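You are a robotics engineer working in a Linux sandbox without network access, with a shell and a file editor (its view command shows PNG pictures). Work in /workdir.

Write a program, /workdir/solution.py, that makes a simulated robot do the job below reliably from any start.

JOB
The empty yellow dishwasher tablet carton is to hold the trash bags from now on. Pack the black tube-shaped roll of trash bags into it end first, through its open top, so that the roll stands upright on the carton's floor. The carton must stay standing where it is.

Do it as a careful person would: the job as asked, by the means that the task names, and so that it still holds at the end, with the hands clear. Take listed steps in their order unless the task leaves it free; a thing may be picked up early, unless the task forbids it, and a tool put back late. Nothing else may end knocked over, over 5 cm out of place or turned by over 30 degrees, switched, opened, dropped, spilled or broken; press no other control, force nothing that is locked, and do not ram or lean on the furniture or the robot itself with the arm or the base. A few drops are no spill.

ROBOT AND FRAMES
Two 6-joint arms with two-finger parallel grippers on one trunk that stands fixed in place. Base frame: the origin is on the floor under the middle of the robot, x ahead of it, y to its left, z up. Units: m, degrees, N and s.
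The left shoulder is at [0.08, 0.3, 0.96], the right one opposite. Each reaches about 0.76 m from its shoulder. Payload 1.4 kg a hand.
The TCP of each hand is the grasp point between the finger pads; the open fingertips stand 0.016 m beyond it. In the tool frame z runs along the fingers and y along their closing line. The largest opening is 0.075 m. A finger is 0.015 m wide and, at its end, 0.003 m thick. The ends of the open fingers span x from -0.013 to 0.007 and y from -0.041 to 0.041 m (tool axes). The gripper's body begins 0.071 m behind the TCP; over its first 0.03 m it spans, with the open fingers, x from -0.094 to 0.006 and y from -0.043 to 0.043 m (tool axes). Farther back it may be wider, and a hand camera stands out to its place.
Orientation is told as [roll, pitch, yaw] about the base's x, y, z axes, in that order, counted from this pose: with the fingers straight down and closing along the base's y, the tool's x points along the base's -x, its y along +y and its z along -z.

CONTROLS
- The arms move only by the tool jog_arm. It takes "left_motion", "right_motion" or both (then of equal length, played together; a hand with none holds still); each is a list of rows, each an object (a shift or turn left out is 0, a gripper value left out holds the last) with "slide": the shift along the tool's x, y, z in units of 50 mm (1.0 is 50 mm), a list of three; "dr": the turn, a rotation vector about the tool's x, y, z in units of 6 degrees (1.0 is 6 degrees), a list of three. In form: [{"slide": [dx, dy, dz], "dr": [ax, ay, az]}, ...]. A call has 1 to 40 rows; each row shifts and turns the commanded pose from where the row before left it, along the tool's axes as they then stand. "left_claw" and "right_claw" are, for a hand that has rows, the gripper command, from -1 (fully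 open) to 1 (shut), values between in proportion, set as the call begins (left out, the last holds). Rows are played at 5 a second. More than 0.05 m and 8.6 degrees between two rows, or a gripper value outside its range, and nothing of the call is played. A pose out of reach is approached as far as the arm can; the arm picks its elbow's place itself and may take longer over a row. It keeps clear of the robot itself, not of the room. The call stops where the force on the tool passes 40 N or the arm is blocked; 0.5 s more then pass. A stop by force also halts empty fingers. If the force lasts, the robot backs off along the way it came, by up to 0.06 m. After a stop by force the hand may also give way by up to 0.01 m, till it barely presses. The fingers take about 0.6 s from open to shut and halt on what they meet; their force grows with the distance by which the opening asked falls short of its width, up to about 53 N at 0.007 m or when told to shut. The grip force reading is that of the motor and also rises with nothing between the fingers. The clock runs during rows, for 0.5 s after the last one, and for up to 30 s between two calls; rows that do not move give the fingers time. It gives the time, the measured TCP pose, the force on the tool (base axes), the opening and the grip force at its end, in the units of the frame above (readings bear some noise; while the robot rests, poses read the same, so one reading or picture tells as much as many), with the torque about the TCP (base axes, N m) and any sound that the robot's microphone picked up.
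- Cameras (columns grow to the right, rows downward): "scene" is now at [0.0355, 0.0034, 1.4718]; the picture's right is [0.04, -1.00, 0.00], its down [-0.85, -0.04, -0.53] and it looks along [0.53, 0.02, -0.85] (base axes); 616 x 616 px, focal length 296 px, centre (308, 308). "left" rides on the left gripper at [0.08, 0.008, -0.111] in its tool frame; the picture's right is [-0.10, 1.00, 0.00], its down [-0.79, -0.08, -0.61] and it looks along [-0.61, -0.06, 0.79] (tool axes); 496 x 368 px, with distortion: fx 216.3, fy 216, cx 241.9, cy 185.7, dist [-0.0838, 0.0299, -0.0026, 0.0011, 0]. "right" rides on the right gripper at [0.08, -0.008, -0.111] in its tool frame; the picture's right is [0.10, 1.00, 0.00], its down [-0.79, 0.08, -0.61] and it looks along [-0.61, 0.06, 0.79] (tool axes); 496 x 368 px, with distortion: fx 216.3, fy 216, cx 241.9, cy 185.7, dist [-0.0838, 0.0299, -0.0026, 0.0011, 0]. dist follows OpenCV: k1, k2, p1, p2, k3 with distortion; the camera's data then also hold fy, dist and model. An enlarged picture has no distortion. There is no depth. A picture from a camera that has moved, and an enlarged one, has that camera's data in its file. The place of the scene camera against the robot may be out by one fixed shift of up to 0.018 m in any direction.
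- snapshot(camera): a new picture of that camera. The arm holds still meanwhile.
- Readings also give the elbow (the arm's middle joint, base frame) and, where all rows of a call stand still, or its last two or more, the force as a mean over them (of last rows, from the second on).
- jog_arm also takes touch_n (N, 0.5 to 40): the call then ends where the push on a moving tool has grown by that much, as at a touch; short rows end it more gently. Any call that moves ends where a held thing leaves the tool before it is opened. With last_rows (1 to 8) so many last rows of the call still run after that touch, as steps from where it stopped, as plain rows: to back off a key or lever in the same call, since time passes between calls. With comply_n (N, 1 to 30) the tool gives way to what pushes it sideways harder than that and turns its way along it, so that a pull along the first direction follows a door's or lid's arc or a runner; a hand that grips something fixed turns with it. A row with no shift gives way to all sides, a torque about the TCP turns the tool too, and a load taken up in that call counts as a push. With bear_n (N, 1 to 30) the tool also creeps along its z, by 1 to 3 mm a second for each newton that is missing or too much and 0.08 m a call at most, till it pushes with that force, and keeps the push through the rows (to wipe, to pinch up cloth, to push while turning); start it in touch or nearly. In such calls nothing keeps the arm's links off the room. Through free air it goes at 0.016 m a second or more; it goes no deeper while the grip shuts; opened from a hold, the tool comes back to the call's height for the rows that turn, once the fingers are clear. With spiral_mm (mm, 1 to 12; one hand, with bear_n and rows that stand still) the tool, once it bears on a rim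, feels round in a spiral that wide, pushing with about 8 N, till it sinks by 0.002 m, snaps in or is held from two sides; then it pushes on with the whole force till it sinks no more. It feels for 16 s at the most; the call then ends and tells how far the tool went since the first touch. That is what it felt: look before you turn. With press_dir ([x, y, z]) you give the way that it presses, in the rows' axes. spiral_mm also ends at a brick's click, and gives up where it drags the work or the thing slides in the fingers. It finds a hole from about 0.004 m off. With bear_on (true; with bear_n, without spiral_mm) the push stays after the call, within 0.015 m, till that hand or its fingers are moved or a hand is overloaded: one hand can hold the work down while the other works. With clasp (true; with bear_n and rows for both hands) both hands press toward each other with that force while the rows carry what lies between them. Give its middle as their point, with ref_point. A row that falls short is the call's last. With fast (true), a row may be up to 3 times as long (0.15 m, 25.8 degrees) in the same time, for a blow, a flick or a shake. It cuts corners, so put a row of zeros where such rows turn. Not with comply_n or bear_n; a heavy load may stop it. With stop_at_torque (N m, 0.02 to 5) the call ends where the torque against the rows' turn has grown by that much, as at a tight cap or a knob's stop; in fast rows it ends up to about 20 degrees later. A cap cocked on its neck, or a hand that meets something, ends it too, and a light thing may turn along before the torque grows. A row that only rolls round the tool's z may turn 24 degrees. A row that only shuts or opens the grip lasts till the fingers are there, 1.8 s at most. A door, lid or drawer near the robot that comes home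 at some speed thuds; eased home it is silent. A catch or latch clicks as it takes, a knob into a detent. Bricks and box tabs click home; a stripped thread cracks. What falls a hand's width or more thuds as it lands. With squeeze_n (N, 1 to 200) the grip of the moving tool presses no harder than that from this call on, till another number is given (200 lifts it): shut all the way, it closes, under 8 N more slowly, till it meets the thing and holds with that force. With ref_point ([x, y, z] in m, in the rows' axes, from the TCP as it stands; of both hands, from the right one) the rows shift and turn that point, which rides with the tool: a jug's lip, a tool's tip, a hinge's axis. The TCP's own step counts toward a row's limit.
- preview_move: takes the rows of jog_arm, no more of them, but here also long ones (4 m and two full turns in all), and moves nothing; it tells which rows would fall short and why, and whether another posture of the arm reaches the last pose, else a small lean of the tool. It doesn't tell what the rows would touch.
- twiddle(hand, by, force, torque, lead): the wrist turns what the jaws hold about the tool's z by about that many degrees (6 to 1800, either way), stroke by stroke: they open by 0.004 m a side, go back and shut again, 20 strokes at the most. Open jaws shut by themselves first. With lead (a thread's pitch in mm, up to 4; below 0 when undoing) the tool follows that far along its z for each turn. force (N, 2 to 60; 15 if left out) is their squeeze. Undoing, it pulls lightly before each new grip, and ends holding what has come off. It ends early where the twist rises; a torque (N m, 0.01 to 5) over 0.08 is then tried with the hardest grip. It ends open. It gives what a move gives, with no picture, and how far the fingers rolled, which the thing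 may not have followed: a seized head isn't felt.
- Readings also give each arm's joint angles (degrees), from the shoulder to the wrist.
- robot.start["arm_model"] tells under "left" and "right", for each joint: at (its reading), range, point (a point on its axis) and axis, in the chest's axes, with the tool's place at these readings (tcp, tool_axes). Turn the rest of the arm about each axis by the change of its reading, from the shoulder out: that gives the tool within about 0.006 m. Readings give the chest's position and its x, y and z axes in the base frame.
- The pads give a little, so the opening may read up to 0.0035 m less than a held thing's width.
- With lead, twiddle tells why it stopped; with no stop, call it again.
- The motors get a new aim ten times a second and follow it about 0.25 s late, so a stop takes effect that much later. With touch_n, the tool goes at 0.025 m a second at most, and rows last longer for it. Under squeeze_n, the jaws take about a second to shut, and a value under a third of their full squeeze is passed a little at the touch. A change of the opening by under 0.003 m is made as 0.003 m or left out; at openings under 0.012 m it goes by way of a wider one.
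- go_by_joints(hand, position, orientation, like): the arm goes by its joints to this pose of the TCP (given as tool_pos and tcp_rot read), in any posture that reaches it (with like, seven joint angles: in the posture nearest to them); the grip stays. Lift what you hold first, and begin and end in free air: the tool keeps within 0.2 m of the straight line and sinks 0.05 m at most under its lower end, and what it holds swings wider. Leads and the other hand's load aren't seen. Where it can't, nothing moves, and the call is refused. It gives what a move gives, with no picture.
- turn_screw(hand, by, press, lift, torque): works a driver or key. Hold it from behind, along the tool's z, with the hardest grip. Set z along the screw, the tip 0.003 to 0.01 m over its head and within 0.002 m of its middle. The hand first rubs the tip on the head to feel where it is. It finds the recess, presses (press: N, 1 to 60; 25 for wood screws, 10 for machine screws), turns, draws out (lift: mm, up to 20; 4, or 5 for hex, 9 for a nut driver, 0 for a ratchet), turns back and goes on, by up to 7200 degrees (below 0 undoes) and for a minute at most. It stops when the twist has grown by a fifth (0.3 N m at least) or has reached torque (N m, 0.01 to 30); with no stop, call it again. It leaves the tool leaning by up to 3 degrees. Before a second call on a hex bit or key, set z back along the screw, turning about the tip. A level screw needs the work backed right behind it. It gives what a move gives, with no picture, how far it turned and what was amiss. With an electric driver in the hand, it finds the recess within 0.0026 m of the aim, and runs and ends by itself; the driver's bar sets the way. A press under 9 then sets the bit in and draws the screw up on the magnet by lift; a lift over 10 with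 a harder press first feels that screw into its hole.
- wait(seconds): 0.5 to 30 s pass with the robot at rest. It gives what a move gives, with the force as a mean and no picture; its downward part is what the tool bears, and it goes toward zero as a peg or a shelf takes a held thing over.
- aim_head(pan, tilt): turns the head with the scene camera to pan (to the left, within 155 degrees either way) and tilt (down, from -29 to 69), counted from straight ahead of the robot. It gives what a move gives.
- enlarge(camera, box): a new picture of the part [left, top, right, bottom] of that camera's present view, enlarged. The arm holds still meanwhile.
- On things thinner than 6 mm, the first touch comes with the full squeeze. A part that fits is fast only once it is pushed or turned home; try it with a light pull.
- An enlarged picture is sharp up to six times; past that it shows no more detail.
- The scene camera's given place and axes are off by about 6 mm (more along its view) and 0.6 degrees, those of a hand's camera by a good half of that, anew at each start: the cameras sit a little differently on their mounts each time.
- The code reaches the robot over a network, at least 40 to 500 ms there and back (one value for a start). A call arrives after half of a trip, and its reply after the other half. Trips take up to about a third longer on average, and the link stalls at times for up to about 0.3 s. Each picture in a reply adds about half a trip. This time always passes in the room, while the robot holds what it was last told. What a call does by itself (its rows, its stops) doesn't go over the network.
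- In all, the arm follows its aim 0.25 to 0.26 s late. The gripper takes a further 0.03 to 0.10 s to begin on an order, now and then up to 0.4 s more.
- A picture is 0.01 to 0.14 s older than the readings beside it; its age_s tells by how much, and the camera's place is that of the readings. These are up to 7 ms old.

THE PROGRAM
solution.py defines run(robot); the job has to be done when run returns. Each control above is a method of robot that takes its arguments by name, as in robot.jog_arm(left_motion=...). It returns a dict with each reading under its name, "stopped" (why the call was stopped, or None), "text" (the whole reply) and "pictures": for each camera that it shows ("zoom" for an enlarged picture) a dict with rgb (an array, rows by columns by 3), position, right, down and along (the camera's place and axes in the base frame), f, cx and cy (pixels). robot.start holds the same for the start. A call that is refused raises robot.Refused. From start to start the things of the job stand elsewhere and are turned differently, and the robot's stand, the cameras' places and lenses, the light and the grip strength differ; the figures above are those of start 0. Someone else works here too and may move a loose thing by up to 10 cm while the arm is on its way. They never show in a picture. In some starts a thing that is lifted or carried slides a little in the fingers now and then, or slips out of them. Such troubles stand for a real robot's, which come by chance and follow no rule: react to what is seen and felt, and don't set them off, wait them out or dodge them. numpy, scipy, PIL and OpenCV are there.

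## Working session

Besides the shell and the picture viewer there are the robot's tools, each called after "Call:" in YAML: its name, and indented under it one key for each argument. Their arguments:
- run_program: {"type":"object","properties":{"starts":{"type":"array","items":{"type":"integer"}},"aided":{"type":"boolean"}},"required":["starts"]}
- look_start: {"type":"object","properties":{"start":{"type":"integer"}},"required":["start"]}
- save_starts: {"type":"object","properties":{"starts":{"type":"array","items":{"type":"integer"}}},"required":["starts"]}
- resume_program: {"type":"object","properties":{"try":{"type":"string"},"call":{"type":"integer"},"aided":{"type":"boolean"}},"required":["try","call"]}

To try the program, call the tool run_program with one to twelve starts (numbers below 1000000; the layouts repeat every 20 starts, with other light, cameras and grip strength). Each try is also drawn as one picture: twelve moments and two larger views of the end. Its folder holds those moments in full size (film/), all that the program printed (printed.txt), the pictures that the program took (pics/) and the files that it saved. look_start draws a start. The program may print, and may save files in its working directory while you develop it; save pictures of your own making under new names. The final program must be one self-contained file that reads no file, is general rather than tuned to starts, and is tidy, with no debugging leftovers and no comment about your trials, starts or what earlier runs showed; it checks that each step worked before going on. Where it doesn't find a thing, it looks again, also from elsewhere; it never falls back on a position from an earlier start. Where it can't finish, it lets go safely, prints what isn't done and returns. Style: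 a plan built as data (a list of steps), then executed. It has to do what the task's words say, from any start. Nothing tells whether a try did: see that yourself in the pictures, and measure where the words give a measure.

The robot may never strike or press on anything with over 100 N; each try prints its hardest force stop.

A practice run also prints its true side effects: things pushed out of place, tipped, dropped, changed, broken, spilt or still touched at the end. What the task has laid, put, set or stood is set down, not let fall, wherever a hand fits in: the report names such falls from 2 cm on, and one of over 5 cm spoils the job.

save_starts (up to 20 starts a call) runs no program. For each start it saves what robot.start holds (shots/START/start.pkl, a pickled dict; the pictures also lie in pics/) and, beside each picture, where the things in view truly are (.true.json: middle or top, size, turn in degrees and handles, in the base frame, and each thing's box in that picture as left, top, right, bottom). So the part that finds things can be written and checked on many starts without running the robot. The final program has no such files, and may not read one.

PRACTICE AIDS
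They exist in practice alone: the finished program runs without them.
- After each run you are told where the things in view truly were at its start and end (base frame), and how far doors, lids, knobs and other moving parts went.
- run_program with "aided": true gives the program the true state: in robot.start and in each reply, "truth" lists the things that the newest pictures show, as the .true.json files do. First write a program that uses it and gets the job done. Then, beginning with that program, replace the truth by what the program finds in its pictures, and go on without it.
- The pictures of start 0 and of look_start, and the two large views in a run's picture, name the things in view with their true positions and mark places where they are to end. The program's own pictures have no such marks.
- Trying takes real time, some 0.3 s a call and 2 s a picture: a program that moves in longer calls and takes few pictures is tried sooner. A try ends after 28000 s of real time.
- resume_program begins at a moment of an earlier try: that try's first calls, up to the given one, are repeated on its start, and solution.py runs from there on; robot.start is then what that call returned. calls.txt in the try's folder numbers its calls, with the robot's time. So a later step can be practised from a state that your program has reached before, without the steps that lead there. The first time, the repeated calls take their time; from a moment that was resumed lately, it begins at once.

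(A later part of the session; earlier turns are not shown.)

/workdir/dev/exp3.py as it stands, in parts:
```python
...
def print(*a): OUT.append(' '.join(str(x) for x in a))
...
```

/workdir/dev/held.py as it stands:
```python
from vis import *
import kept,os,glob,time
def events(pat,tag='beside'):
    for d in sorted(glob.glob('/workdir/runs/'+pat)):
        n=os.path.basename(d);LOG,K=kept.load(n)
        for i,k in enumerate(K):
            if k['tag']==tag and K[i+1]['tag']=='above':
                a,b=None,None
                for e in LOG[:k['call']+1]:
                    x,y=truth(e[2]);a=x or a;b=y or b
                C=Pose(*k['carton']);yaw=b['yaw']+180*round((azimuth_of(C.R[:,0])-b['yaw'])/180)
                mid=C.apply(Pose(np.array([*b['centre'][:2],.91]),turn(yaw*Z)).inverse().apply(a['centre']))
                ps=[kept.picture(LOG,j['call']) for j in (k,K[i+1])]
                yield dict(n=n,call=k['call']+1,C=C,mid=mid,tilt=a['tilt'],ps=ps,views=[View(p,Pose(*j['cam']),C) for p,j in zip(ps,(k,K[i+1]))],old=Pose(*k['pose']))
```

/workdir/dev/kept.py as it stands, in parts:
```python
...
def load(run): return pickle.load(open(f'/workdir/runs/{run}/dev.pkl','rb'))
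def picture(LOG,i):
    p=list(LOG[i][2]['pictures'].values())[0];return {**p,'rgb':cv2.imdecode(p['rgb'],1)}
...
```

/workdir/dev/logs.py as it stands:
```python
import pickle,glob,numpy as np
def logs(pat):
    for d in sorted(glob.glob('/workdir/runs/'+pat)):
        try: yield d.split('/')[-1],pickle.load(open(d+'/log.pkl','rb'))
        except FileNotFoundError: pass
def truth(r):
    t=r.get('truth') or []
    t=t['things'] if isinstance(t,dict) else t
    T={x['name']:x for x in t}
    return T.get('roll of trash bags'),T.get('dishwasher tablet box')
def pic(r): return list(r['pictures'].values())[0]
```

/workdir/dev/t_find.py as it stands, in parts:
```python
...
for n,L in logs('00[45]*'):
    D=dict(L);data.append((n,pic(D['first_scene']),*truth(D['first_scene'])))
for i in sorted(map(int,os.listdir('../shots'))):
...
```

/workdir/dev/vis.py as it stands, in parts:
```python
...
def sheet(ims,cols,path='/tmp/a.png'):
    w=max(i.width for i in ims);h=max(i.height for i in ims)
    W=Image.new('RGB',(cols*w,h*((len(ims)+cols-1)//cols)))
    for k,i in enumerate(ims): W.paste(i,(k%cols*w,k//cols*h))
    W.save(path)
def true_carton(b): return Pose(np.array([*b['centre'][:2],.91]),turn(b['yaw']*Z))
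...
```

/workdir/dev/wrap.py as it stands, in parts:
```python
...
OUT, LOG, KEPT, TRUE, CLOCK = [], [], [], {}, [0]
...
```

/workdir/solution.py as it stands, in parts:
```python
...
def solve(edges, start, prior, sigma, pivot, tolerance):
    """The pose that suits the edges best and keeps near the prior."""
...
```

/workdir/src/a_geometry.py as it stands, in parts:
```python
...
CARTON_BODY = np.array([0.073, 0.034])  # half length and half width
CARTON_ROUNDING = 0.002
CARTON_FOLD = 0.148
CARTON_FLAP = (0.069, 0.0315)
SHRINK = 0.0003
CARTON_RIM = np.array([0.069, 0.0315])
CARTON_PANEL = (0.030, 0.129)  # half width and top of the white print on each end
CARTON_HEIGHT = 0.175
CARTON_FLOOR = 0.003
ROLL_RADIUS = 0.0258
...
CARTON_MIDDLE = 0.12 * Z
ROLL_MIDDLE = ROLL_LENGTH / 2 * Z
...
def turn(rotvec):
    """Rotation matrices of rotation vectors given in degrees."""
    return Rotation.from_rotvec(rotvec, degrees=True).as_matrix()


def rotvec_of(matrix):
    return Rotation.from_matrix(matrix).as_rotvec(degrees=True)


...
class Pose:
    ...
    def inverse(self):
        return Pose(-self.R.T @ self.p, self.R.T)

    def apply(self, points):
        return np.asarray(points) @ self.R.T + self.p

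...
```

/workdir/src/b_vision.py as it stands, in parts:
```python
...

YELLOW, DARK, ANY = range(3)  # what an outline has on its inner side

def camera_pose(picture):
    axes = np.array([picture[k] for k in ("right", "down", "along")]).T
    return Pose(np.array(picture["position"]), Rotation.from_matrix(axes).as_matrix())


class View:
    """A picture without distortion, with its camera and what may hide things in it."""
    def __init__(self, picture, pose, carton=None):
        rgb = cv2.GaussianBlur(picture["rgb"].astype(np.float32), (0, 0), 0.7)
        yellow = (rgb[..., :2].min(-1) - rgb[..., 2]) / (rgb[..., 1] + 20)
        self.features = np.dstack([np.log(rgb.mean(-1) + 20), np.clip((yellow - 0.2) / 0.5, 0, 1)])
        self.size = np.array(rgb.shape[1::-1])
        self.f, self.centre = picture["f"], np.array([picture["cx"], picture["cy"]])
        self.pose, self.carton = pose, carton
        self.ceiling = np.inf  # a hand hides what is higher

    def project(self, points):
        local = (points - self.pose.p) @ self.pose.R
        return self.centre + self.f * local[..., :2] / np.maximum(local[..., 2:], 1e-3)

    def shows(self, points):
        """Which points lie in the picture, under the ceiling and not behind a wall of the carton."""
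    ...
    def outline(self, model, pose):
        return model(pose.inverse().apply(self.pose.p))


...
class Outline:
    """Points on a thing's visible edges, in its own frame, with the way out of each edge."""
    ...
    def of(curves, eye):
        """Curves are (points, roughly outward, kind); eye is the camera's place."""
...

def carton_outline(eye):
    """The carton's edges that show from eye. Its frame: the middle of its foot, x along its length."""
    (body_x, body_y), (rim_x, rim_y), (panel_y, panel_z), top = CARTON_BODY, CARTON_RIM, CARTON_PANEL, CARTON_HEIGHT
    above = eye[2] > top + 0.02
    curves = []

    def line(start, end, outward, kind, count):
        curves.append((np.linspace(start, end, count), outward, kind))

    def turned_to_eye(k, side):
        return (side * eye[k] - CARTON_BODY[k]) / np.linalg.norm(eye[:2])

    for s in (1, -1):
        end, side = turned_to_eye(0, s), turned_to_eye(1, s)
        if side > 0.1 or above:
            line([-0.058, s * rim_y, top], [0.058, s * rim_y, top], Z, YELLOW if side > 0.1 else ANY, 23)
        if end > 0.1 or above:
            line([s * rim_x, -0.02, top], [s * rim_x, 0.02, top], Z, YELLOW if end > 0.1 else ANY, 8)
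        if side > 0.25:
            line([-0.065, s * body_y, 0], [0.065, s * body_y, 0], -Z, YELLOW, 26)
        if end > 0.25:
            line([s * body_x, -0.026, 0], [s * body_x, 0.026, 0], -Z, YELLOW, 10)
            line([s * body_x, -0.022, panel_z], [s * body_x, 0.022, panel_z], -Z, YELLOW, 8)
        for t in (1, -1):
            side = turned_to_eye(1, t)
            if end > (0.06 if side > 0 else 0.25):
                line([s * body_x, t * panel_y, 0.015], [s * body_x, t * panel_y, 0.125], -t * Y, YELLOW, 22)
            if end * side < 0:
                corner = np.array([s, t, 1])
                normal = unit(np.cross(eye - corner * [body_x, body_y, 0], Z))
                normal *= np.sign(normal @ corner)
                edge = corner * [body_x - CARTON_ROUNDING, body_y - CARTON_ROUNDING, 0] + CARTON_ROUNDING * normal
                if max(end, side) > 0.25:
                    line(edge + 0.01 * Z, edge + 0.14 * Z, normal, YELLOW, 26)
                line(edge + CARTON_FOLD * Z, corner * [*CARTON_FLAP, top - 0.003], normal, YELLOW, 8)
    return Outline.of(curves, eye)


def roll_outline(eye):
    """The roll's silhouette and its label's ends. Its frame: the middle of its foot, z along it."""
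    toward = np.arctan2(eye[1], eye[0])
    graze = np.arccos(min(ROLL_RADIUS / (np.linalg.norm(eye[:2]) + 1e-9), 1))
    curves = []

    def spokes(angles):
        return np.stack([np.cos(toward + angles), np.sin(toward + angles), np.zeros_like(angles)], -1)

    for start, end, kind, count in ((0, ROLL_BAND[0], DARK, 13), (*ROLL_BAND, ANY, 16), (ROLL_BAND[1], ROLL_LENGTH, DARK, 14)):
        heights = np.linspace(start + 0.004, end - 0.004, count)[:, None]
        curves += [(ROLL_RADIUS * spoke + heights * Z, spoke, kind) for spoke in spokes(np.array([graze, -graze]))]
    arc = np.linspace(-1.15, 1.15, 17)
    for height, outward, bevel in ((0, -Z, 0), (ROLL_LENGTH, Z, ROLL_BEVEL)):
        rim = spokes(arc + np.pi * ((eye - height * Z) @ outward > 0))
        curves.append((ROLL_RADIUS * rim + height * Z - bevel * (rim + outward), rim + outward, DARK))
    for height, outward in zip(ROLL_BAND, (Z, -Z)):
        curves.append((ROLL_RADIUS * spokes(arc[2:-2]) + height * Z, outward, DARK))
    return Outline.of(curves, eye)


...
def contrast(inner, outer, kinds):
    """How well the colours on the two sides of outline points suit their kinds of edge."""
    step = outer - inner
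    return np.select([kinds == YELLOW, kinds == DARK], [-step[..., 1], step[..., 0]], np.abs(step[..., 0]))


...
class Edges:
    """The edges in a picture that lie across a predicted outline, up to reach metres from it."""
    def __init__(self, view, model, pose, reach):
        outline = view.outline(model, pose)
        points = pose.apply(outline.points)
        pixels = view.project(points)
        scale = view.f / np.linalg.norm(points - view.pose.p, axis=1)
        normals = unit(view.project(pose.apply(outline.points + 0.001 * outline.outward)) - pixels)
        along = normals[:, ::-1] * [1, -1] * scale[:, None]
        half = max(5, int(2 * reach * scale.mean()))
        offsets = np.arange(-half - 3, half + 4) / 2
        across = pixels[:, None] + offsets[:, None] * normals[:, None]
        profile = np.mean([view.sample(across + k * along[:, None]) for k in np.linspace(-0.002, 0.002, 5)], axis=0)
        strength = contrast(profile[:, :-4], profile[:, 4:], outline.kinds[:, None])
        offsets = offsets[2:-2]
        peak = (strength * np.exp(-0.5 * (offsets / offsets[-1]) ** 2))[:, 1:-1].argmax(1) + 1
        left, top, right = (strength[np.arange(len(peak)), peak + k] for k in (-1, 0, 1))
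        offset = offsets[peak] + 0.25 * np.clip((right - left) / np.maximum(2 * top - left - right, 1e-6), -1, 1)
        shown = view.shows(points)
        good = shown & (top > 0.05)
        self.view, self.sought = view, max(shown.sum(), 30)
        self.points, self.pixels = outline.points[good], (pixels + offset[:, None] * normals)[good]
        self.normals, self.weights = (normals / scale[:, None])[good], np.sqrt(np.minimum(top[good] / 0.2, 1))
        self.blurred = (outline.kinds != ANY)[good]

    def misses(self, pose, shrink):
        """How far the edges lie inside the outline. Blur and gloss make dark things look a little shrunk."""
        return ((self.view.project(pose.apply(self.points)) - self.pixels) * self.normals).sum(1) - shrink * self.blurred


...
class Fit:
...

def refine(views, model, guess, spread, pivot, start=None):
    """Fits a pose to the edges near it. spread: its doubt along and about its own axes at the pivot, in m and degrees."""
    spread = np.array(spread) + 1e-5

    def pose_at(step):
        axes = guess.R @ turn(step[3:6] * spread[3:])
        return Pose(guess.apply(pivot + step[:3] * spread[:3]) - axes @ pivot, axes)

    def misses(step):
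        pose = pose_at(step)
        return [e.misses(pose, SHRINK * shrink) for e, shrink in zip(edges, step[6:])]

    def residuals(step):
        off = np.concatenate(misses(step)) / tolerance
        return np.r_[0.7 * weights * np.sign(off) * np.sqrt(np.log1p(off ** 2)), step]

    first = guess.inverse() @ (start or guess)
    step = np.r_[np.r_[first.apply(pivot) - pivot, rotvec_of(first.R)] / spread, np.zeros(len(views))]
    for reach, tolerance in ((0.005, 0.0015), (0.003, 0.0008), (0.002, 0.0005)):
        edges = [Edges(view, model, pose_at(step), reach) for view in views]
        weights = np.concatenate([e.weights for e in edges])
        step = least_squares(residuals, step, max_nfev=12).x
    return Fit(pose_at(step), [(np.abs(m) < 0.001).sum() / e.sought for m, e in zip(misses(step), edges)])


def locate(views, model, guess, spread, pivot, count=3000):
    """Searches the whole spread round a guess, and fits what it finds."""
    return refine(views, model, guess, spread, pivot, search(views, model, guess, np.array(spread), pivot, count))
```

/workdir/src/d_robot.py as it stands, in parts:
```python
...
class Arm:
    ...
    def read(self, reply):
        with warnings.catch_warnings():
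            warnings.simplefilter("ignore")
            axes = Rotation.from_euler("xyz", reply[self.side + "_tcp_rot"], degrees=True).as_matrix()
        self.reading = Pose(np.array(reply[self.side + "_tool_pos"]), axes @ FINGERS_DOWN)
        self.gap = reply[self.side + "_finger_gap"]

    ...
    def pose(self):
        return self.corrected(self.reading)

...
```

View /tmp/a.png

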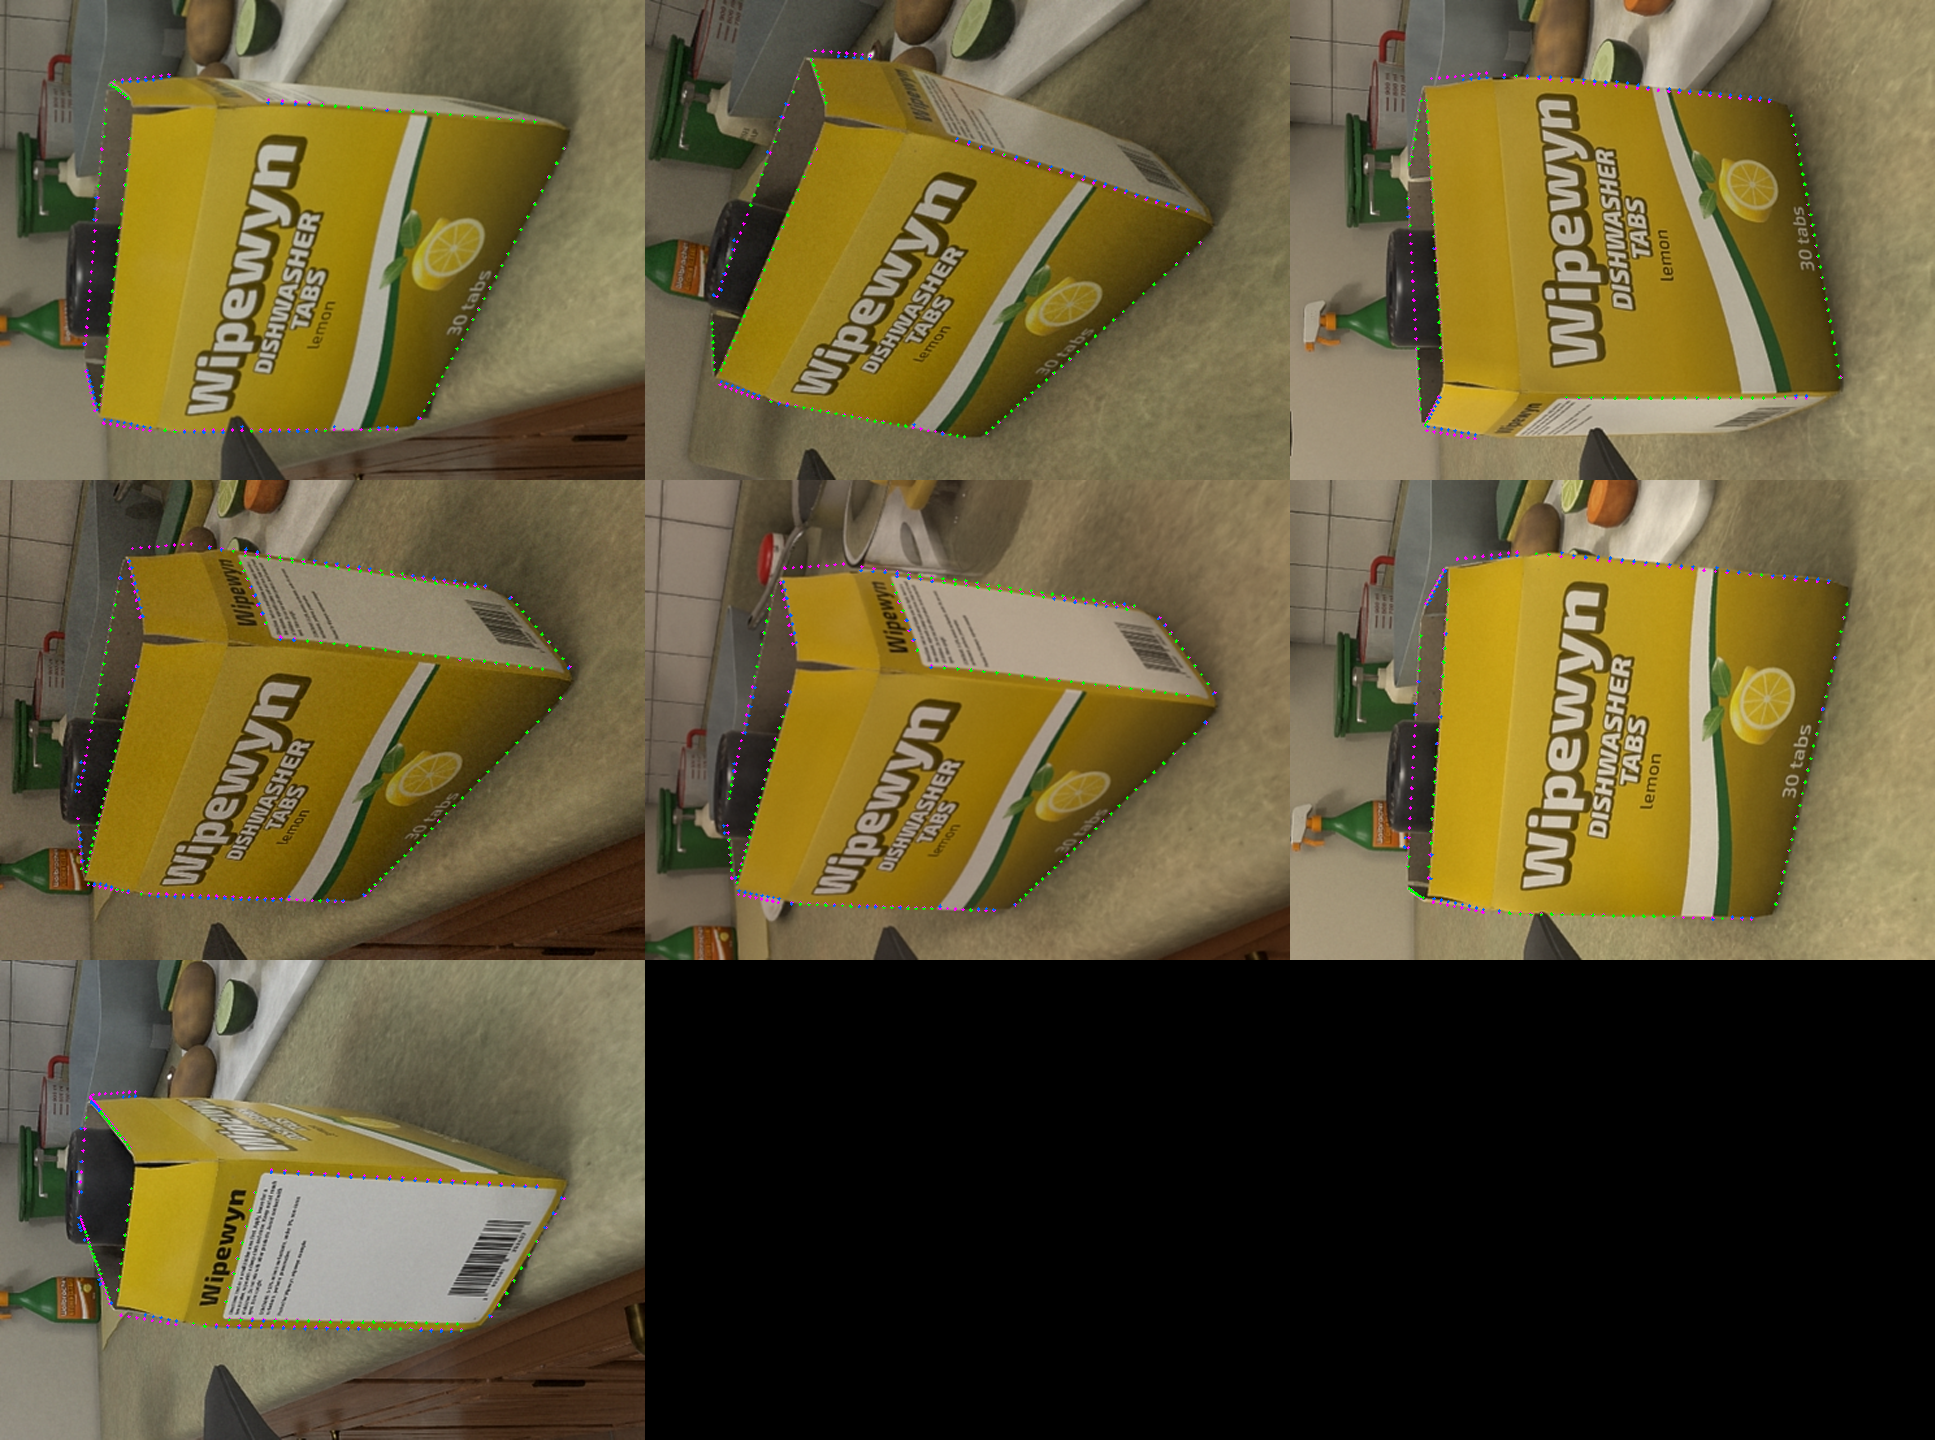

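```bash
cd /workdir && python - <<'EOF'
s=open('src/b_vision.py').read()
old=s[s.index("def carton_outline"):s.index("def roll_outline")]
new='''def carton_outline(eye):
    """The carton's edges that show from eye. Its frame: the middle of its foot, x along its length."""
    above = eye[2] > CARTON_HEIGHT + 0.02
    curves = []

    def add(name, mirror, outward, kind=YELLOW):
        count, *knots = CARTON_EDGES[name]
        points = np.polynomial.polynomial.polyfit(np.linspace(-1, 1, len(knots)), knots, len(knots) - 1)
        points = np.polynomial.polynomial.polyval(np.linspace(-1, 1, count), points).T
        curves.append((points * mirror / 1000, outward, kind))

    def turned_to_eye(k, side):
        return (side * eye[k] - CARTON_BODY[k]) / np.linalg.norm(eye[:2])

    for s in (1, -1):
        for name, face in (("end", turned_to_eye(0, s)), ("side", turned_to_eye(1, s))):
            if face > 0.1 or above:
                add(name + " rim", [s, s, 1], Z, YELLOW if face > 0.1 else ANY)
            if face > 0.25:
                add(name + " foot", [s, s, 1], -Z)
        end = turned_to_eye(0, s)
        if end > 0.25:
            add("panel top", [s, s, 1], -Z)
        for t in (1, -1):
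            side, corner = turned_to_eye(1, t), np.array([s, t, 1])
            if end > (0.06 if side > 0 else 0.25):
                add("panel edge", corner, -t * Y)
            if end * side < 0 and max(end, side) > 0.15:
                name, outward = ("end", t * Y) if end > 0 else ("side", s * X)
                add(name + " flap", corner, outward)
                if max(end, side) > 0.25:
                    add(name + " corner", corner, outward)
    return Outline.of(curves, eye)


'''
s=s.replace(old,new)
open('src/b_vision.py','w').write(s)
g=open('src/a_geometry.py').read()
g=g.replace("CARTON_ROUNDING = 0.002\nCARTON_FOLD = 0.148\nCARTON_FLAP = (0.069, 0.0315)\n","")
g=g.replace("CARTON_PANEL = (0.030, 0.129)  # half width and top of the white print on each end\n",'''CARTON_EDGES = {  # points to a curve, and its knots in mm
    "side rim": (23, (-58, 31.5, 175), (0, 31.5, 175), (58, 31.5, 175)),
    "end rim": (8, (69, -20, 175), (69, 20, 175)),
    "side foot": (26, (-65, 34, 0), (0, 34, 0), (65, 34, 0)),
    "end foot": (10, (73, -26, 0), (73, 26, 0)),
    "panel top": (8, (73, -22, 129), (73, 22, 129)),
    "panel edge": (22, (73, 30, 15), (73, 30, 70), (73, 30, 125)),
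    "side corner": (26, (73, 34, 10), (73, 34, 74), (73, 34, 138)),
    "end corner": (26, (73, 34, 10), (73, 34, 74), (73, 34, 138)),
    "side flap": (8, (70, 34, 150), (68, 31.5, 172)),
    "end flap": (8, (72, 32, 150), (69, 30, 172)),
}
''')
open('src/a_geometry.py','w').write(g)
EOF
cat > dev/cal2.py <<'EOF'
from vis import *
import vis,kept,os,glob,time,pickle
np.set_printoptions(precision=2,suppress=True)
data=[]
for d in sorted(glob.glob('/workdir/runs/00[67]*')):
    n=os.path.basename(d);LOG,K=kept.load(n)
    for tag,idx in(('carton',0),('watch',0),('watch',-1)):
        ks=[k for k in K if k['tag']==tag]
        if not ks: continue
        k=ks[idx];p=kept.picture(LOG,k['call'])
        cam=Pose(*k['cam'])
        data.append([n+tag,p,View(p,cam),Pose(*k['pose'])])
for n,L in logs('00[45]*'):
    D=dict(L);p=pic(D['zbox']);v=View(p,camera_pose(p));T=true_carton(truth(D['first_scene'])[1])
    data.append([n+'carton',p,v,locate([v],carton_outline,T,[.025,.025,.02,1,1,4],CARTON_MIDDLE).pose])
P=dict(sr_y0=31.5,sr_y1=31.5,sr_z1=175,er_x=69,er_z=175,sf_y0=34,sf_y1=34,ef_x=73,ef_z=0,pt_x=73,pt_z=129,
 pe_x0=73,pe_x1=73,pe_x2=73,pe_y0=30,pe_y1=30,pe_y2=30,sc_x0=73,sc_x1=73,sc_x2=73,sc_y0=34,sc_y1=34,sc_y2=34,ec_x0=73,ec_x1=73,ec_x2=73,ec_y0=34,ec_y1=34,ec_y2=34,
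 sl_x0=70,sl_y0=34,sl_x1=68,sl_y1=31.5,el_x0=72,el_y0=32,el_x1=69,el_y1=30)
def setp(x):
    class p: pass
    for k,v in zip(P,x): setattr(p,k,v)
    E={"side rim": (23, (-58, p.sr_y0, 175), (0, p.sr_y1, p.sr_z1), (58, p.sr_y0, 175)),
    "end rim": (8, (p.er_x, -20, p.er_z), (p.er_x, 20, p.er_z)),
    "side foot": (26, (-65, p.sf_y0, 0), (0, p.sf_y1, 0), (65, p.sf_y0, 0)),
    "end foot": (10, (p.ef_x, -26, p.ef_z), (p.ef_x, 26, p.ef_z)),
    "panel top": (8, (p.pt_x, -22, p.pt_z), (p.pt_x, 22, p.pt_z)),
    "panel edge": (22, (p.pe_x0, p.pe_y0, 15), (p.pe_x1, p.pe_y1, 70), (p.pe_x2, p.pe_y2, 125)),
    "side corner": (26, (p.sc_x0, p.sc_y0, 10), (p.sc_x1, p.sc_y1, 74), (p.sc_x2, p.sc_y2, 138)),
    "end corner": (26, (p.ec_x0, p.ec_y0, 10), (p.ec_x1, p.ec_y1, 74), (p.ec_x2, p.ec_y2, 138)),
    "side flap": (8, (p.sl_x0, p.sl_y0, 150), (p.sl_x1, p.sl_y1, 172)),
    "end flap": (8, (p.el_x0, p.el_y0, 150), (p.el_x1, p.el_y1, 172))}
    vis.CARTON_EDGES=E;return E
x00=np.array(list(P.values()),float);x0=x00.copy();sig=[.03,.03,.03,3,3,5]
for it in range(7):
    setp(x0);H=np.eye(len(x0))/1.**2;g=H@(x0-x00);sup=[];med=[]
    for d in data:
        f=refine([d[2]],carton_outline,d[3],sig,CARTON_MIDDLE);d[3]=f.pose;sup.append(f.support)
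        e=Edges(d[2],carton_outline,f.pose,.003 if it<3 else .002);o=d[2].outline(carton_outline,f.pose)
        idx=[np.argmin(np.linalg.norm(o.points-q,axis=1)) for q in e.points];P0=e.points.copy();m0=e.misses(f.pose,0);J=[];med.append(np.median(np.abs(m0)))
        for k in range(len(x0)):
            setp(x0+1e-3*np.eye(len(x0))[k]);e.points=d[2].outline(carton_outline,f.pose).points[idx];J.append((e.misses(f.pose,0)-m0)/1e-3)
        setp(x0);e.points=P0;B=[]
        for k in range(6):
            s=1e-6*np.eye(6)[k];B.append((e.misses(f.pose@Pose(s[:3],turn(s[3:]*57.3)),0)-m0)/1e-6)
        t=.001 if it<3 else .0005;w=e.weights/np.sqrt(1+(m0/t)**2)/t
        J=np.array(J).T*w[:,None];B=np.array(B).T*w[:,None];r=m0*w
        Q=np.eye(len(r))-B@np.linalg.pinv(B);H+=J.T@Q@J;g+=J.T@Q@r
    x0=x0-np.linalg.solve(H,g);print(np.mean(sup),np.min(sup),np.mean(med)*1000)
E=setp([round(float(v),1) for v in x0]);txt="".join(f'    "{k}": {v},\n' for k,v in E.items());print(txt)
g=open('/workdir/src/a_geometry.py').read();a=g.index('    "side rim"');b=g.index('}',a);open('/workdir/src/a_geometry.py','w').write(g[:a]+txt+g[b:])
ims=[]
for d in [d for d in data if 'watch' in d[0]][0::4][:6]:
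    v=d[2];im=cv2.resize(d[1]['rgb'],None,fx=1.3,fy=1.3,interpolation=cv2.INTER_CUBIC);e=Edges(v,carton_outline,d[3],.002)
    for p in v.project(d[3].apply(v.outline(carton_outline,d[3]).points))*1.3: cv2.circle(im,(int(p[0]*4-2),int(p[1]*4-2)),5,(255,0,255),-1,shift=2)
    for p,m in zip(e.pixels*1.3,e.misses(d[3],0)): cv2.circle(im,(int(p[0]*4-2),int(p[1]*4-2)),5,(0,255,0) if abs(m)<.0006 else (0,100,255),-1,shift=2)
    ims.append(Image.fromarray(im))
sheet(ims,3)
EOF
cd dev && python cal2.py
```

```text
0.8462371925404741 0.6381578947368421 0.26052913714455955
0.9079111365213594 0.7697368421052632 0.23484223360933773
0.9066657108170626 0.7171052631578947 0.24006674853219395
0.9045741572221477 0.7171052631578947 0.24131275807373262
0.90421237130614 0.7105263157894737 0.23989465476475855
0.9033951004577943 0.7039473684210527 0.24037848346982887
0.903263777749856 0.6973684210526315 0.24012436928217162
    "side rim": (23, (-58, 31.3, 175), (0, 31.8, 175.0), (58, 31.3, 175)),
    "end rim": (8, (69.1, -20, 174.6), (69.1, 20, 174.6)),
    "side foot": (26, (-65, 33.8, 0), (0, 34.1, 0), (65, 33.8, 0)),
    "end foot": (10, (73.2, -26, 0.1), (73.2, 26, 0.1)),
    "panel top": (8, (73.0, -22, 128.9), (73.0, 22, 128.9)),
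    "panel edge": (22, (72.9, 29.9, 15), (73.2, 29.9, 70), (73.1, 30.0, 125)),
    "side corner": (26, (72.5, 33.8, 10), (73.0, 33.7, 74), (72.8, 33.5, 138)),
    "end corner": (26, (73.3, 33.0, 10), (73.1, 33.8, 74), (72.4, 33.7, 138)),
    "side flap": (8, (70.3, 31.4, 150), (66.0, 29.4, 172)),
    "end flap": (8, (70.4, 31.7, 150), (67.7, 27.9, 172)),
```

View /tmp/a.png

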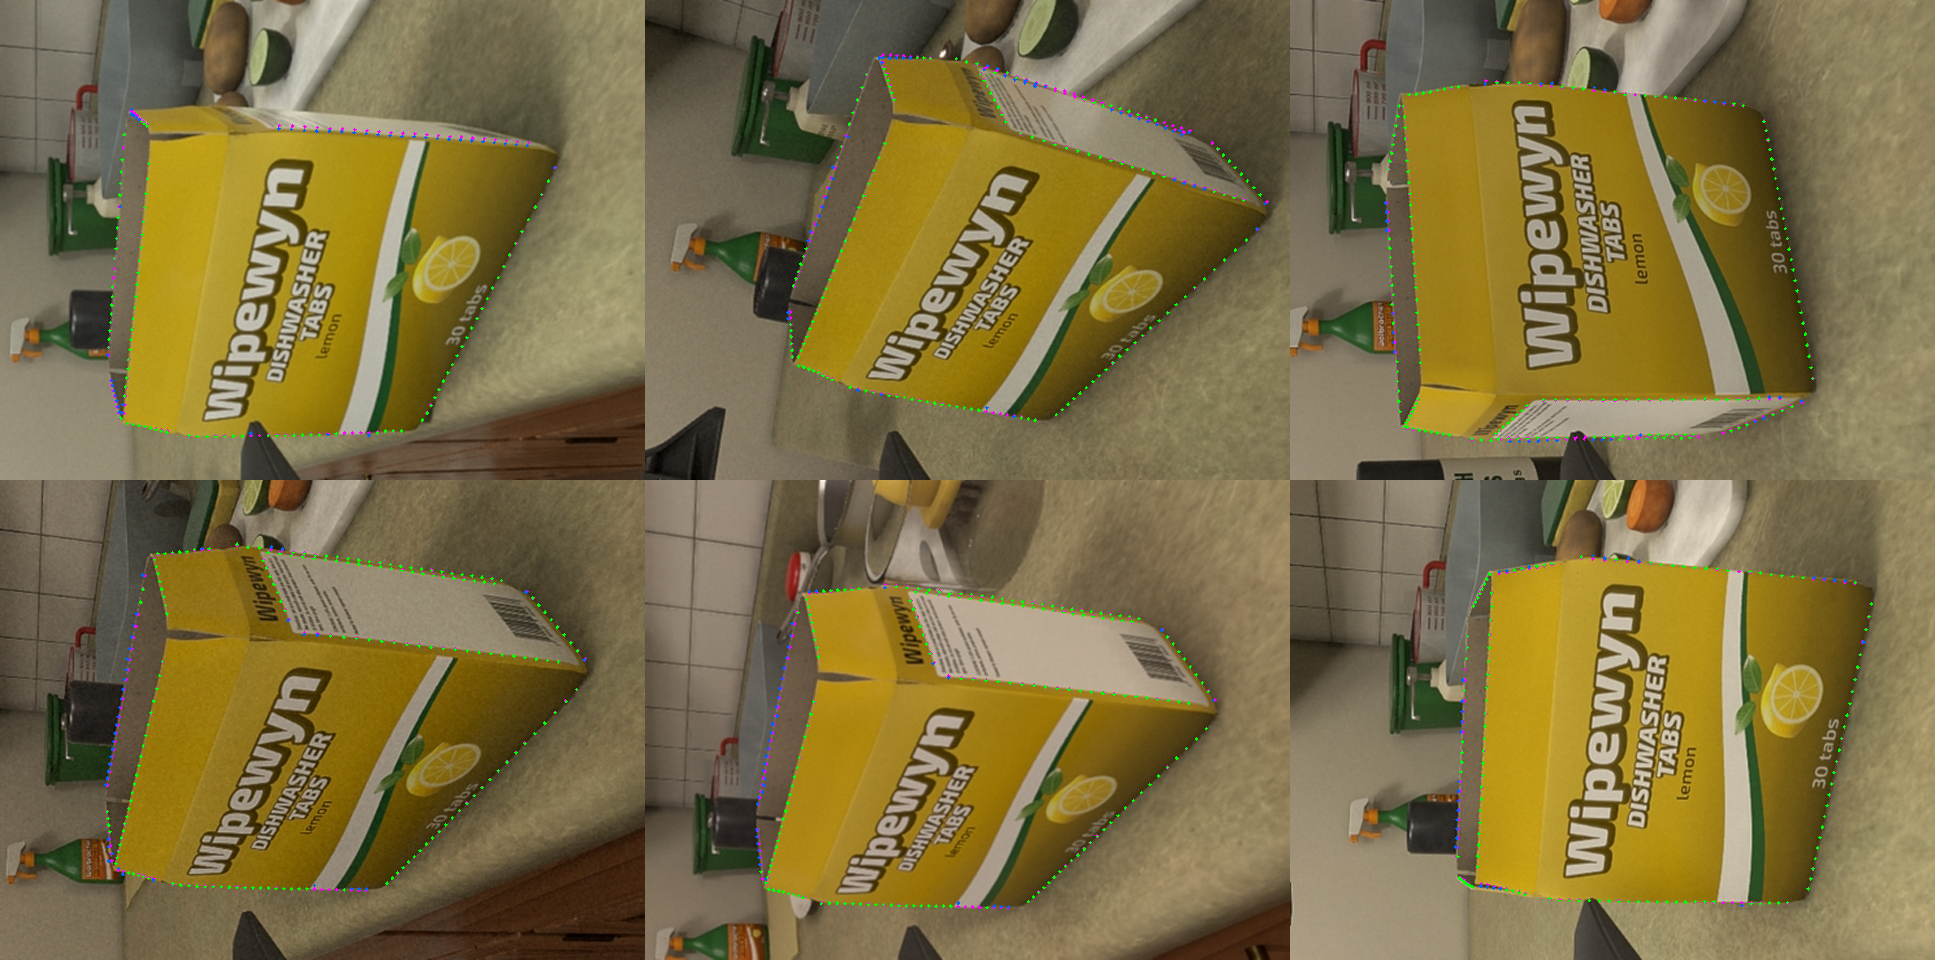

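```bash
cd /workdir && python - <<'EOF'
g=open('src/a_geometry.py').read()
a=g.index('CARTON_EDGES');b=g.index('}',a)
g=g[:a]+'''CARTON_EDGES = {  # from and to in mm, and points on it; mirrored for the other faces
    "side rim": ((-58, 31.5, 175), (58, 31.5, 175), 23),
    "end rim": ((69.1, -20, 174.6), (69.1, 20, 174.6), 8),
    "side foot": ((-65, 34, 0), (65, 34, 0), 26),
    "end foot": ((73.2, -26, 0), (73.2, 26, 0), 10),
    "side flap": ((70.3, 31.4, 150), (66, 29.4, 172), 8),
    "end flap": ((70.4, 31.7, 150), (67.7, 27.9, 172), 8),
    "corner": ((72.9, 33.7, 10), (72.8, 33.6, 138), 26),
    "panel top": ((73, -22, 129), (73, 22, 129), 8),
    "panel edge": ((73, 30, 15), (73, 30, 125), 22),
'''+g[b:]
open('src/a_geometry.py','w').write(g)
s=open('src/b_vision.py').read()
a=s.index("        count, *knots");b=s.index("    def turned_to_eye")
s=s[:a]+'''        curves.append((np.linspace(*CARTON_EDGES[name]) * mirror / 1000, outward, kind))

'''+s[b:]
s=s.replace('add(name + " corner", corner, outward)','add("corner", corner, outward)')
open('src/b_vision.py','w').write(s)
EOF
cat > dev/t_held3.py <<'EOF'
from held import *
import vis,sys
for a in sys.argv[1:]: exec(a,vis.__dict__)
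rng=np.random.default_rng(1);E=[];T=[];ims=[]
for e in events('00[67]*'):
    z=e['mid'][2]-.91-.095
    if z<.09: continue
    b,a=e['views'];C=e['C'];b.carton=a.carton=None
    for v,sp in((b,[.05,.05,.05,7,7,9]),(a,[.03,.03,0,0,0,10])):
        f=refine([v],carton_outline,C,sp,CARTON_MIDDLE);v.pose=C@f.pose.inverse()@v.pose;v.carton=C
    top=e['mid'][2]+.095;b.ceiling=top-.03;a.ceiling=top-.06
    big=z>.17
    R=turn(rng.normal(0,2 if big else .5,3)*[1,1,0]);G=Pose(e['mid']+rng.uniform(-1,1,3)*(.015 if big else .002)-R@ROLL_MIDDLE,R)
    t=time.time()
    f=locate([b,a],roll_outline,G,[.025,.025,.025,7,7,0],ROLL_MIDDLE,5000) if big else refine([b,a],roll_outline,G,[.003,.003,.003,1,1,0],ROLL_MIDDLE)
    T.append(time.time()-t);d=C.R.T@(f.pose.apply(ROLL_MIDDLE)-e['mid'])*1000;E.append(np.r_[d,f.pose.tilt-e['tilt'],f.supports])
    if np.abs(E[-1][:4]).max()>2.2 or f.support<.5:
        print(f"{e['n'][4:]:9s}{e['call']:3d} z={z*1000:.0f}",d,f"tilt {f.pose.tilt:.1f}/{e['tilt']}",np.array(f.supports)*100)
E=np.array(E);np.set_printoptions(precision=2);print(len(E),'mean',E.mean(0),'sd',E.std(0),'time',np.mean(T))
EOF
cd dev; python t_held3.py
```

```text
start2    55 z=154 [-0.6 -0.7  1.9] tilt 0.4/1 [18.7 40.6]
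start2    59 z=109 [ 0.4 -1.6  1.9] tilt 1.7/1 [20.7 44.6]
start46   58 z=153 [1.  1.4 1.2] tilt 0.4/1 [21.3 32.6]
start46   63 z=111 [-1.7  1.1 -0.1] tilt 0.5/1 [79.4 21.1]
start200  43 z=191 [-0.  -1.2  1. ] tilt 4.0/4 [44.3 59.4]
start200  49 z=196 [-1.5 -4.2  1.1] tilt 3.7/5 [73.  49.5]
start200  54 z=185 [-0.8 -2.9  0.6] tilt 4.8/6 [78.3 48. ]
start200  58 z=155 [-1.5 -0.1 -1.2] tilt 0.7/6 [61.7 25.3]
start200  62 z=111 [-0.5 -1.4 -0.7] tilt 0.7/1 [18.6 45.7]
start201  34 z=200 [-0.4  0.9 -0.8] tilt 3.0/1 [59.5 38.2]
start201  50 z=152 [-0.2 -2.   1.1] tilt 1.2/1 [18.2 40.9]
start201  54 z=111 [-0.7  0.1 -0.2] tilt 0.4/1 [41.1 29.6]
start203  41 z=198 [-0.1  2.2 -0.7] tilt 1.5/1 [73.5 78.4]
start203  48 z=202 [ 0.7  2.6 -0.7] tilt 0.9/2 [59.5 80.4]
start203  55 z=185 [ 0.1  2.2 -1.4] tilt 0.3/1 [61.5 76.7]
start203  59 z=157 [ 0.2  1.1 -1.5] tilt 0.5/1 [82.8 45.5]
start208  51 z=188 [-1.7  0.  -2.4] tilt 1.3/1 [51.3 54.4]
start208  74 z=154 [-1.3 -0.5 -0.5] tilt 1.5/1 [23.3 69.4]
start208  78 z=108 [ 0.5  0.1 -1.5] tilt 0.2/1 [22.4 53.6]
start211  58 z=156 [-2.1 -0.8 -1.4] tilt 0.3/0 [43.  33.7]
start211  62 z=110 [ 1.1 -1.3 -1.8] tilt 0.1/0 [54.2  8.8]
start212  54 z=156 [ 0.   1.9 -0.3] tilt 1.2/1 [53.3 20.8]
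start212  58 z=110 [ 2.2  1.2 -1.1] tilt 0.2/0 [16.9 10.7]
start214  54 z=153 [-0.8 -1.5  0.5] tilt 1.6/1 [15.4 33. ]
start214  59 z=113 [-0.4  1.7  0.8] tilt 0.5/1 [28.6 15.3]
start217  42 z=195 [0.8 1.1 0.4] tilt 0.6/1 [65.2 45.5]
start217  57 z=155 [ 0.9  1.4 -1.5] tilt 0.5/2 [46.7 39.8]
start217  61 z=110 [ 0.9 -1.  -1. ] tilt 0.7/4 [88.1 36.4]
start218  49 z=196 [ 0.9  2.1 -1.1] tilt 3.5/4 [47.9 82.4]
start218  59 z=162 [ 1.   1.1 -0.2] tilt 0.7/2 [46.3 46.6]
start218  64 z=106 [ 0.8  1.1 -0.6] tilt 0.4/2 [34.5 64.8]
start219  41 z=199 [-25.1  -9.2  -5.8] tilt 2.6/0 [58.8 19.2]
start219  48 z=196 [ 0.6  0.6 -3.3] tilt 1.6/1 [62.4 40.8]
start219  52 z=192 [-24.7  -8.3  -5.9] tilt 0.8/2 [64.7 27.6]
start219  59 z=184 [-24.9  -7.9  -6.2] tilt 2.2/3 [54.6 38.1]
start219  65 z=189 [-26.1  -8.3  -6. ] tilt 1.9/2 [55.5 27.6]
start219  71 z=191 [-24.8  -8.5  -6.2] tilt 0.7/2 [63. 40.]
start219  78 z=185 [ 0.7 -0.4 -2.7] tilt 2.4/2 [65.  41.7]
start219  82 z=159 [ 0.9 -1.7 -0.2] tilt 1.2/3 [17.2 26.4]
start219  86 z=111 [ 0.6  0.7 -0.4] tilt 0.6/3 [15.5 36. ]
71 mean [-1.86 -0.55 -0.99 -0.37  0.55  0.54] sd [6.46 2.52 1.69 1.1  0.19 0.21] time 0.3248116600681359
```

```bash
cd /workdir && python - <<'EOF'
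s=open('src/b_vision.py').read()
a=s.index("def refine(");b=s.index("def locate(")
s=s[:a]+'''def refine(views, model, guess, spread, pivot, start=None):
    """Fits a pose to the edges near it. spread: its doubt along and about its own axes at the pivot, in m and degrees."""
    spread = np.array(spread) + 1e-5

    def pose_at(step):
        axes = guess.R @ turn(step[3:6] * spread[3:])
        return Pose(guess.apply(pivot + step[:3] * spread[:3]) - axes @ pivot, axes)

    def misses(step):
        pose = pose_at(step)
        return [e.misses(pose, SHRINK * shrink) for e, shrink in zip(edges, step[6:])]

    first = guess.inverse() @ (start or guess)
    step = np.r_[np.r_[first.apply(pivot) - pivot, rotvec_of(first.R)] / spread, np.zeros(len(views))]
    identity = np.eye(len(step))
    for reach, tolerance in ((0.005, 0.0015), (0.003, 0.0008), (0.002, 0.0005)):
        edges = [Edges(view, model, pose_at(step), reach) for view in views]
        trust = np.concatenate([e.weights for e in edges])
        slopes = np.array([np.concatenate(misses(step + d)) - np.concatenate(misses(step)) for d in 0.01 * identity]) / 0.01
        for _ in range(8):
            off = np.concatenate(misses(step))
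            weighted = slopes * 0.5 * trust / (tolerance ** 2 + off ** 2)
            step = step - np.linalg.solve(weighted @ slopes.T + identity, weighted @ off + step)
    return Fit(pose_at(step), [(np.abs(m) < 0.001).sum() / e.sought for m, e in zip(misses(step), edges)])


'''+s[b:]
s=s.replace("np.sqrt(np.minimum(top[good] / 0.2, 1))","np.minimum(top[good] / 0.2, 1)")
s=s.replace("YELLOW, DARK, ANY = range(3)  # what an outline has on its inner side","YELLOW, DARK, ANY, BLACK_FACE = range(4)  # what an edge has on its inner side; the last is no edge")
s=s.replace('''        self.features = np.dstack([np.log(rgb.mean(-1) + 20), np.clip((yellow - 0.2) / 0.5, 0, 1)])
''','''        brightness = np.log(rgb.mean(-1) + 20)
        self.features = np.dstack([brightness - np.percentile(brightness[::8, ::8], 70), np.clip((yellow - 0.2) / 0.5, 0, 1)])
''')
s=s.replace('''    return np.select([kinds == YELLOW, kinds == DARK], [-step[..., 1], step[..., 0]], np.abs(step[..., 0]))''',
'''    return np.choose(kinds, [-step[..., 1], step[..., 0], np.abs(step[..., 0]), -0.5 - (inner + outer)[..., 0] / 2])''')
s=s.replace('''        shown = view.shows(points)
''','''        shown = view.shows(points) & (outline.kinds != BLACK_FACE)
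''')
s=s.replace('''for spoke in spokes(np.array([graze, -graze]))]
''','''for spoke in spokes(np.array([graze, -graze]))]
        if kind == DARK:
            curves += [(ROLL_RADIUS * spoke + heights[1::2] * Z, spoke, BLACK_FACE) for spoke in spokes(np.array([-0.7, -0.25, 0.25, 0.7]))]
''')
open('src/b_vision.py','w').write(s)
EOF
cd dev; python t_held3.py
```

```text
start200  43 z=191 [ 0.4 -0.4 -0.2] tilt 4.3/4 [75. 49.]
start200  58 z=155 [ 0.1  0.  -0.9] tilt 3.6/6 [90.3 43. ]
start201  39 z=199 [ 0.8 -0.1 -2.3] tilt 0.9/1 [61.5 54.4]
start201  50 z=152 [ 1.   0.1 -1.2] tilt 0.7/1 [73.  46.2]
start203  48 z=202 [ 1.   2.4 -0.6] tilt 0.9/2 [59.5 79.2]
start211  58 z=156 [-0.4 -0.4 -0.8] tilt 0.4/0 [67.  46.7]
start211  62 z=110 [-0.2  0.3 -0.4] tilt 0.8/0 [74.1 42.9]
start214  49 z=189 [ 1.  -0.1 -2.2] tilt 0.7/1 [65.8 55.3]
start214  54 z=153 [ 0.5  0.1 -1. ] tilt 0.8/1 [60.9 42.7]
start214  59 z=113 [-2.2  2.5 -1.2] tilt 1.3/1 [69.8 34.2]
start216  47 z=198 [ 0.4  0.6 -2.1] tilt 2.6/2 [39.3 61.8]
start216  53 z=193 [ 0.4  1.1 -1.5] tilt 0.5/1 [35.9 59.2]
start216  60 z=188 [ 0.1  0.8 -1.8] tilt 2.0/3 [41.  68.6]
start216  66 z=189 [ 0.4  0.9 -1.6] tilt 1.2/0 [44.4 58.3]
start217  57 z=155 [ 0.5  2.8 -0.4] tilt 0.5/2 [72.2 64.4]
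start218  42 z=200 [ 0.8  1.3 -1.2] tilt 0.7/1 [40.2 92.2]
start218  49 z=196 [ 0.7  2.1 -1. ] tilt 3.5/4 [32.5 83.3]
start218  54 z=189 [ 0.9  2.5 -1.9] tilt 2.1/2 [44.4 68. ]
start219  41 z=199 [-24.4  -9.5  -6.6] tilt 2.8/0 [58. 20.]
start219  48 z=196 [ 0.7  0.7 -3.6] tilt 1.7/1 [62.4 41.7]
start219  52 z=192 [-24.5  -8.3  -6.1] tilt 0.8/2 [63.9 27.6]
start219  59 z=184 [-24.9  -7.7  -6.4] tilt 2.3/3 [54.6 37.1]
start219  65 z=189 [-13.1  -4.5  -5.5] tilt 4.4/2 [66.4 19.2]
start219  71 z=191 [ 0.2  0.2 -3.6] tilt 1.9/2 [61.5 39.8]
start219  78 z=185 [ 0.6 -0.  -2.8] tilt 2.5/2 [63.2 41.7]
start219  82 z=159 [ 1.  -0.2  1.5] tilt 1.2/3 [47.4 60.4]
start219  86 z=111 [ 0.8 -0.5  1.8] tilt 1.6/3 [47.5 54.7]
71 mean [-0.96 -0.11 -1.09 -0.17  0.65  0.62] sd [5.25 2.08 1.55 0.88 0.13 0.16] time 0.4438402854220968
```

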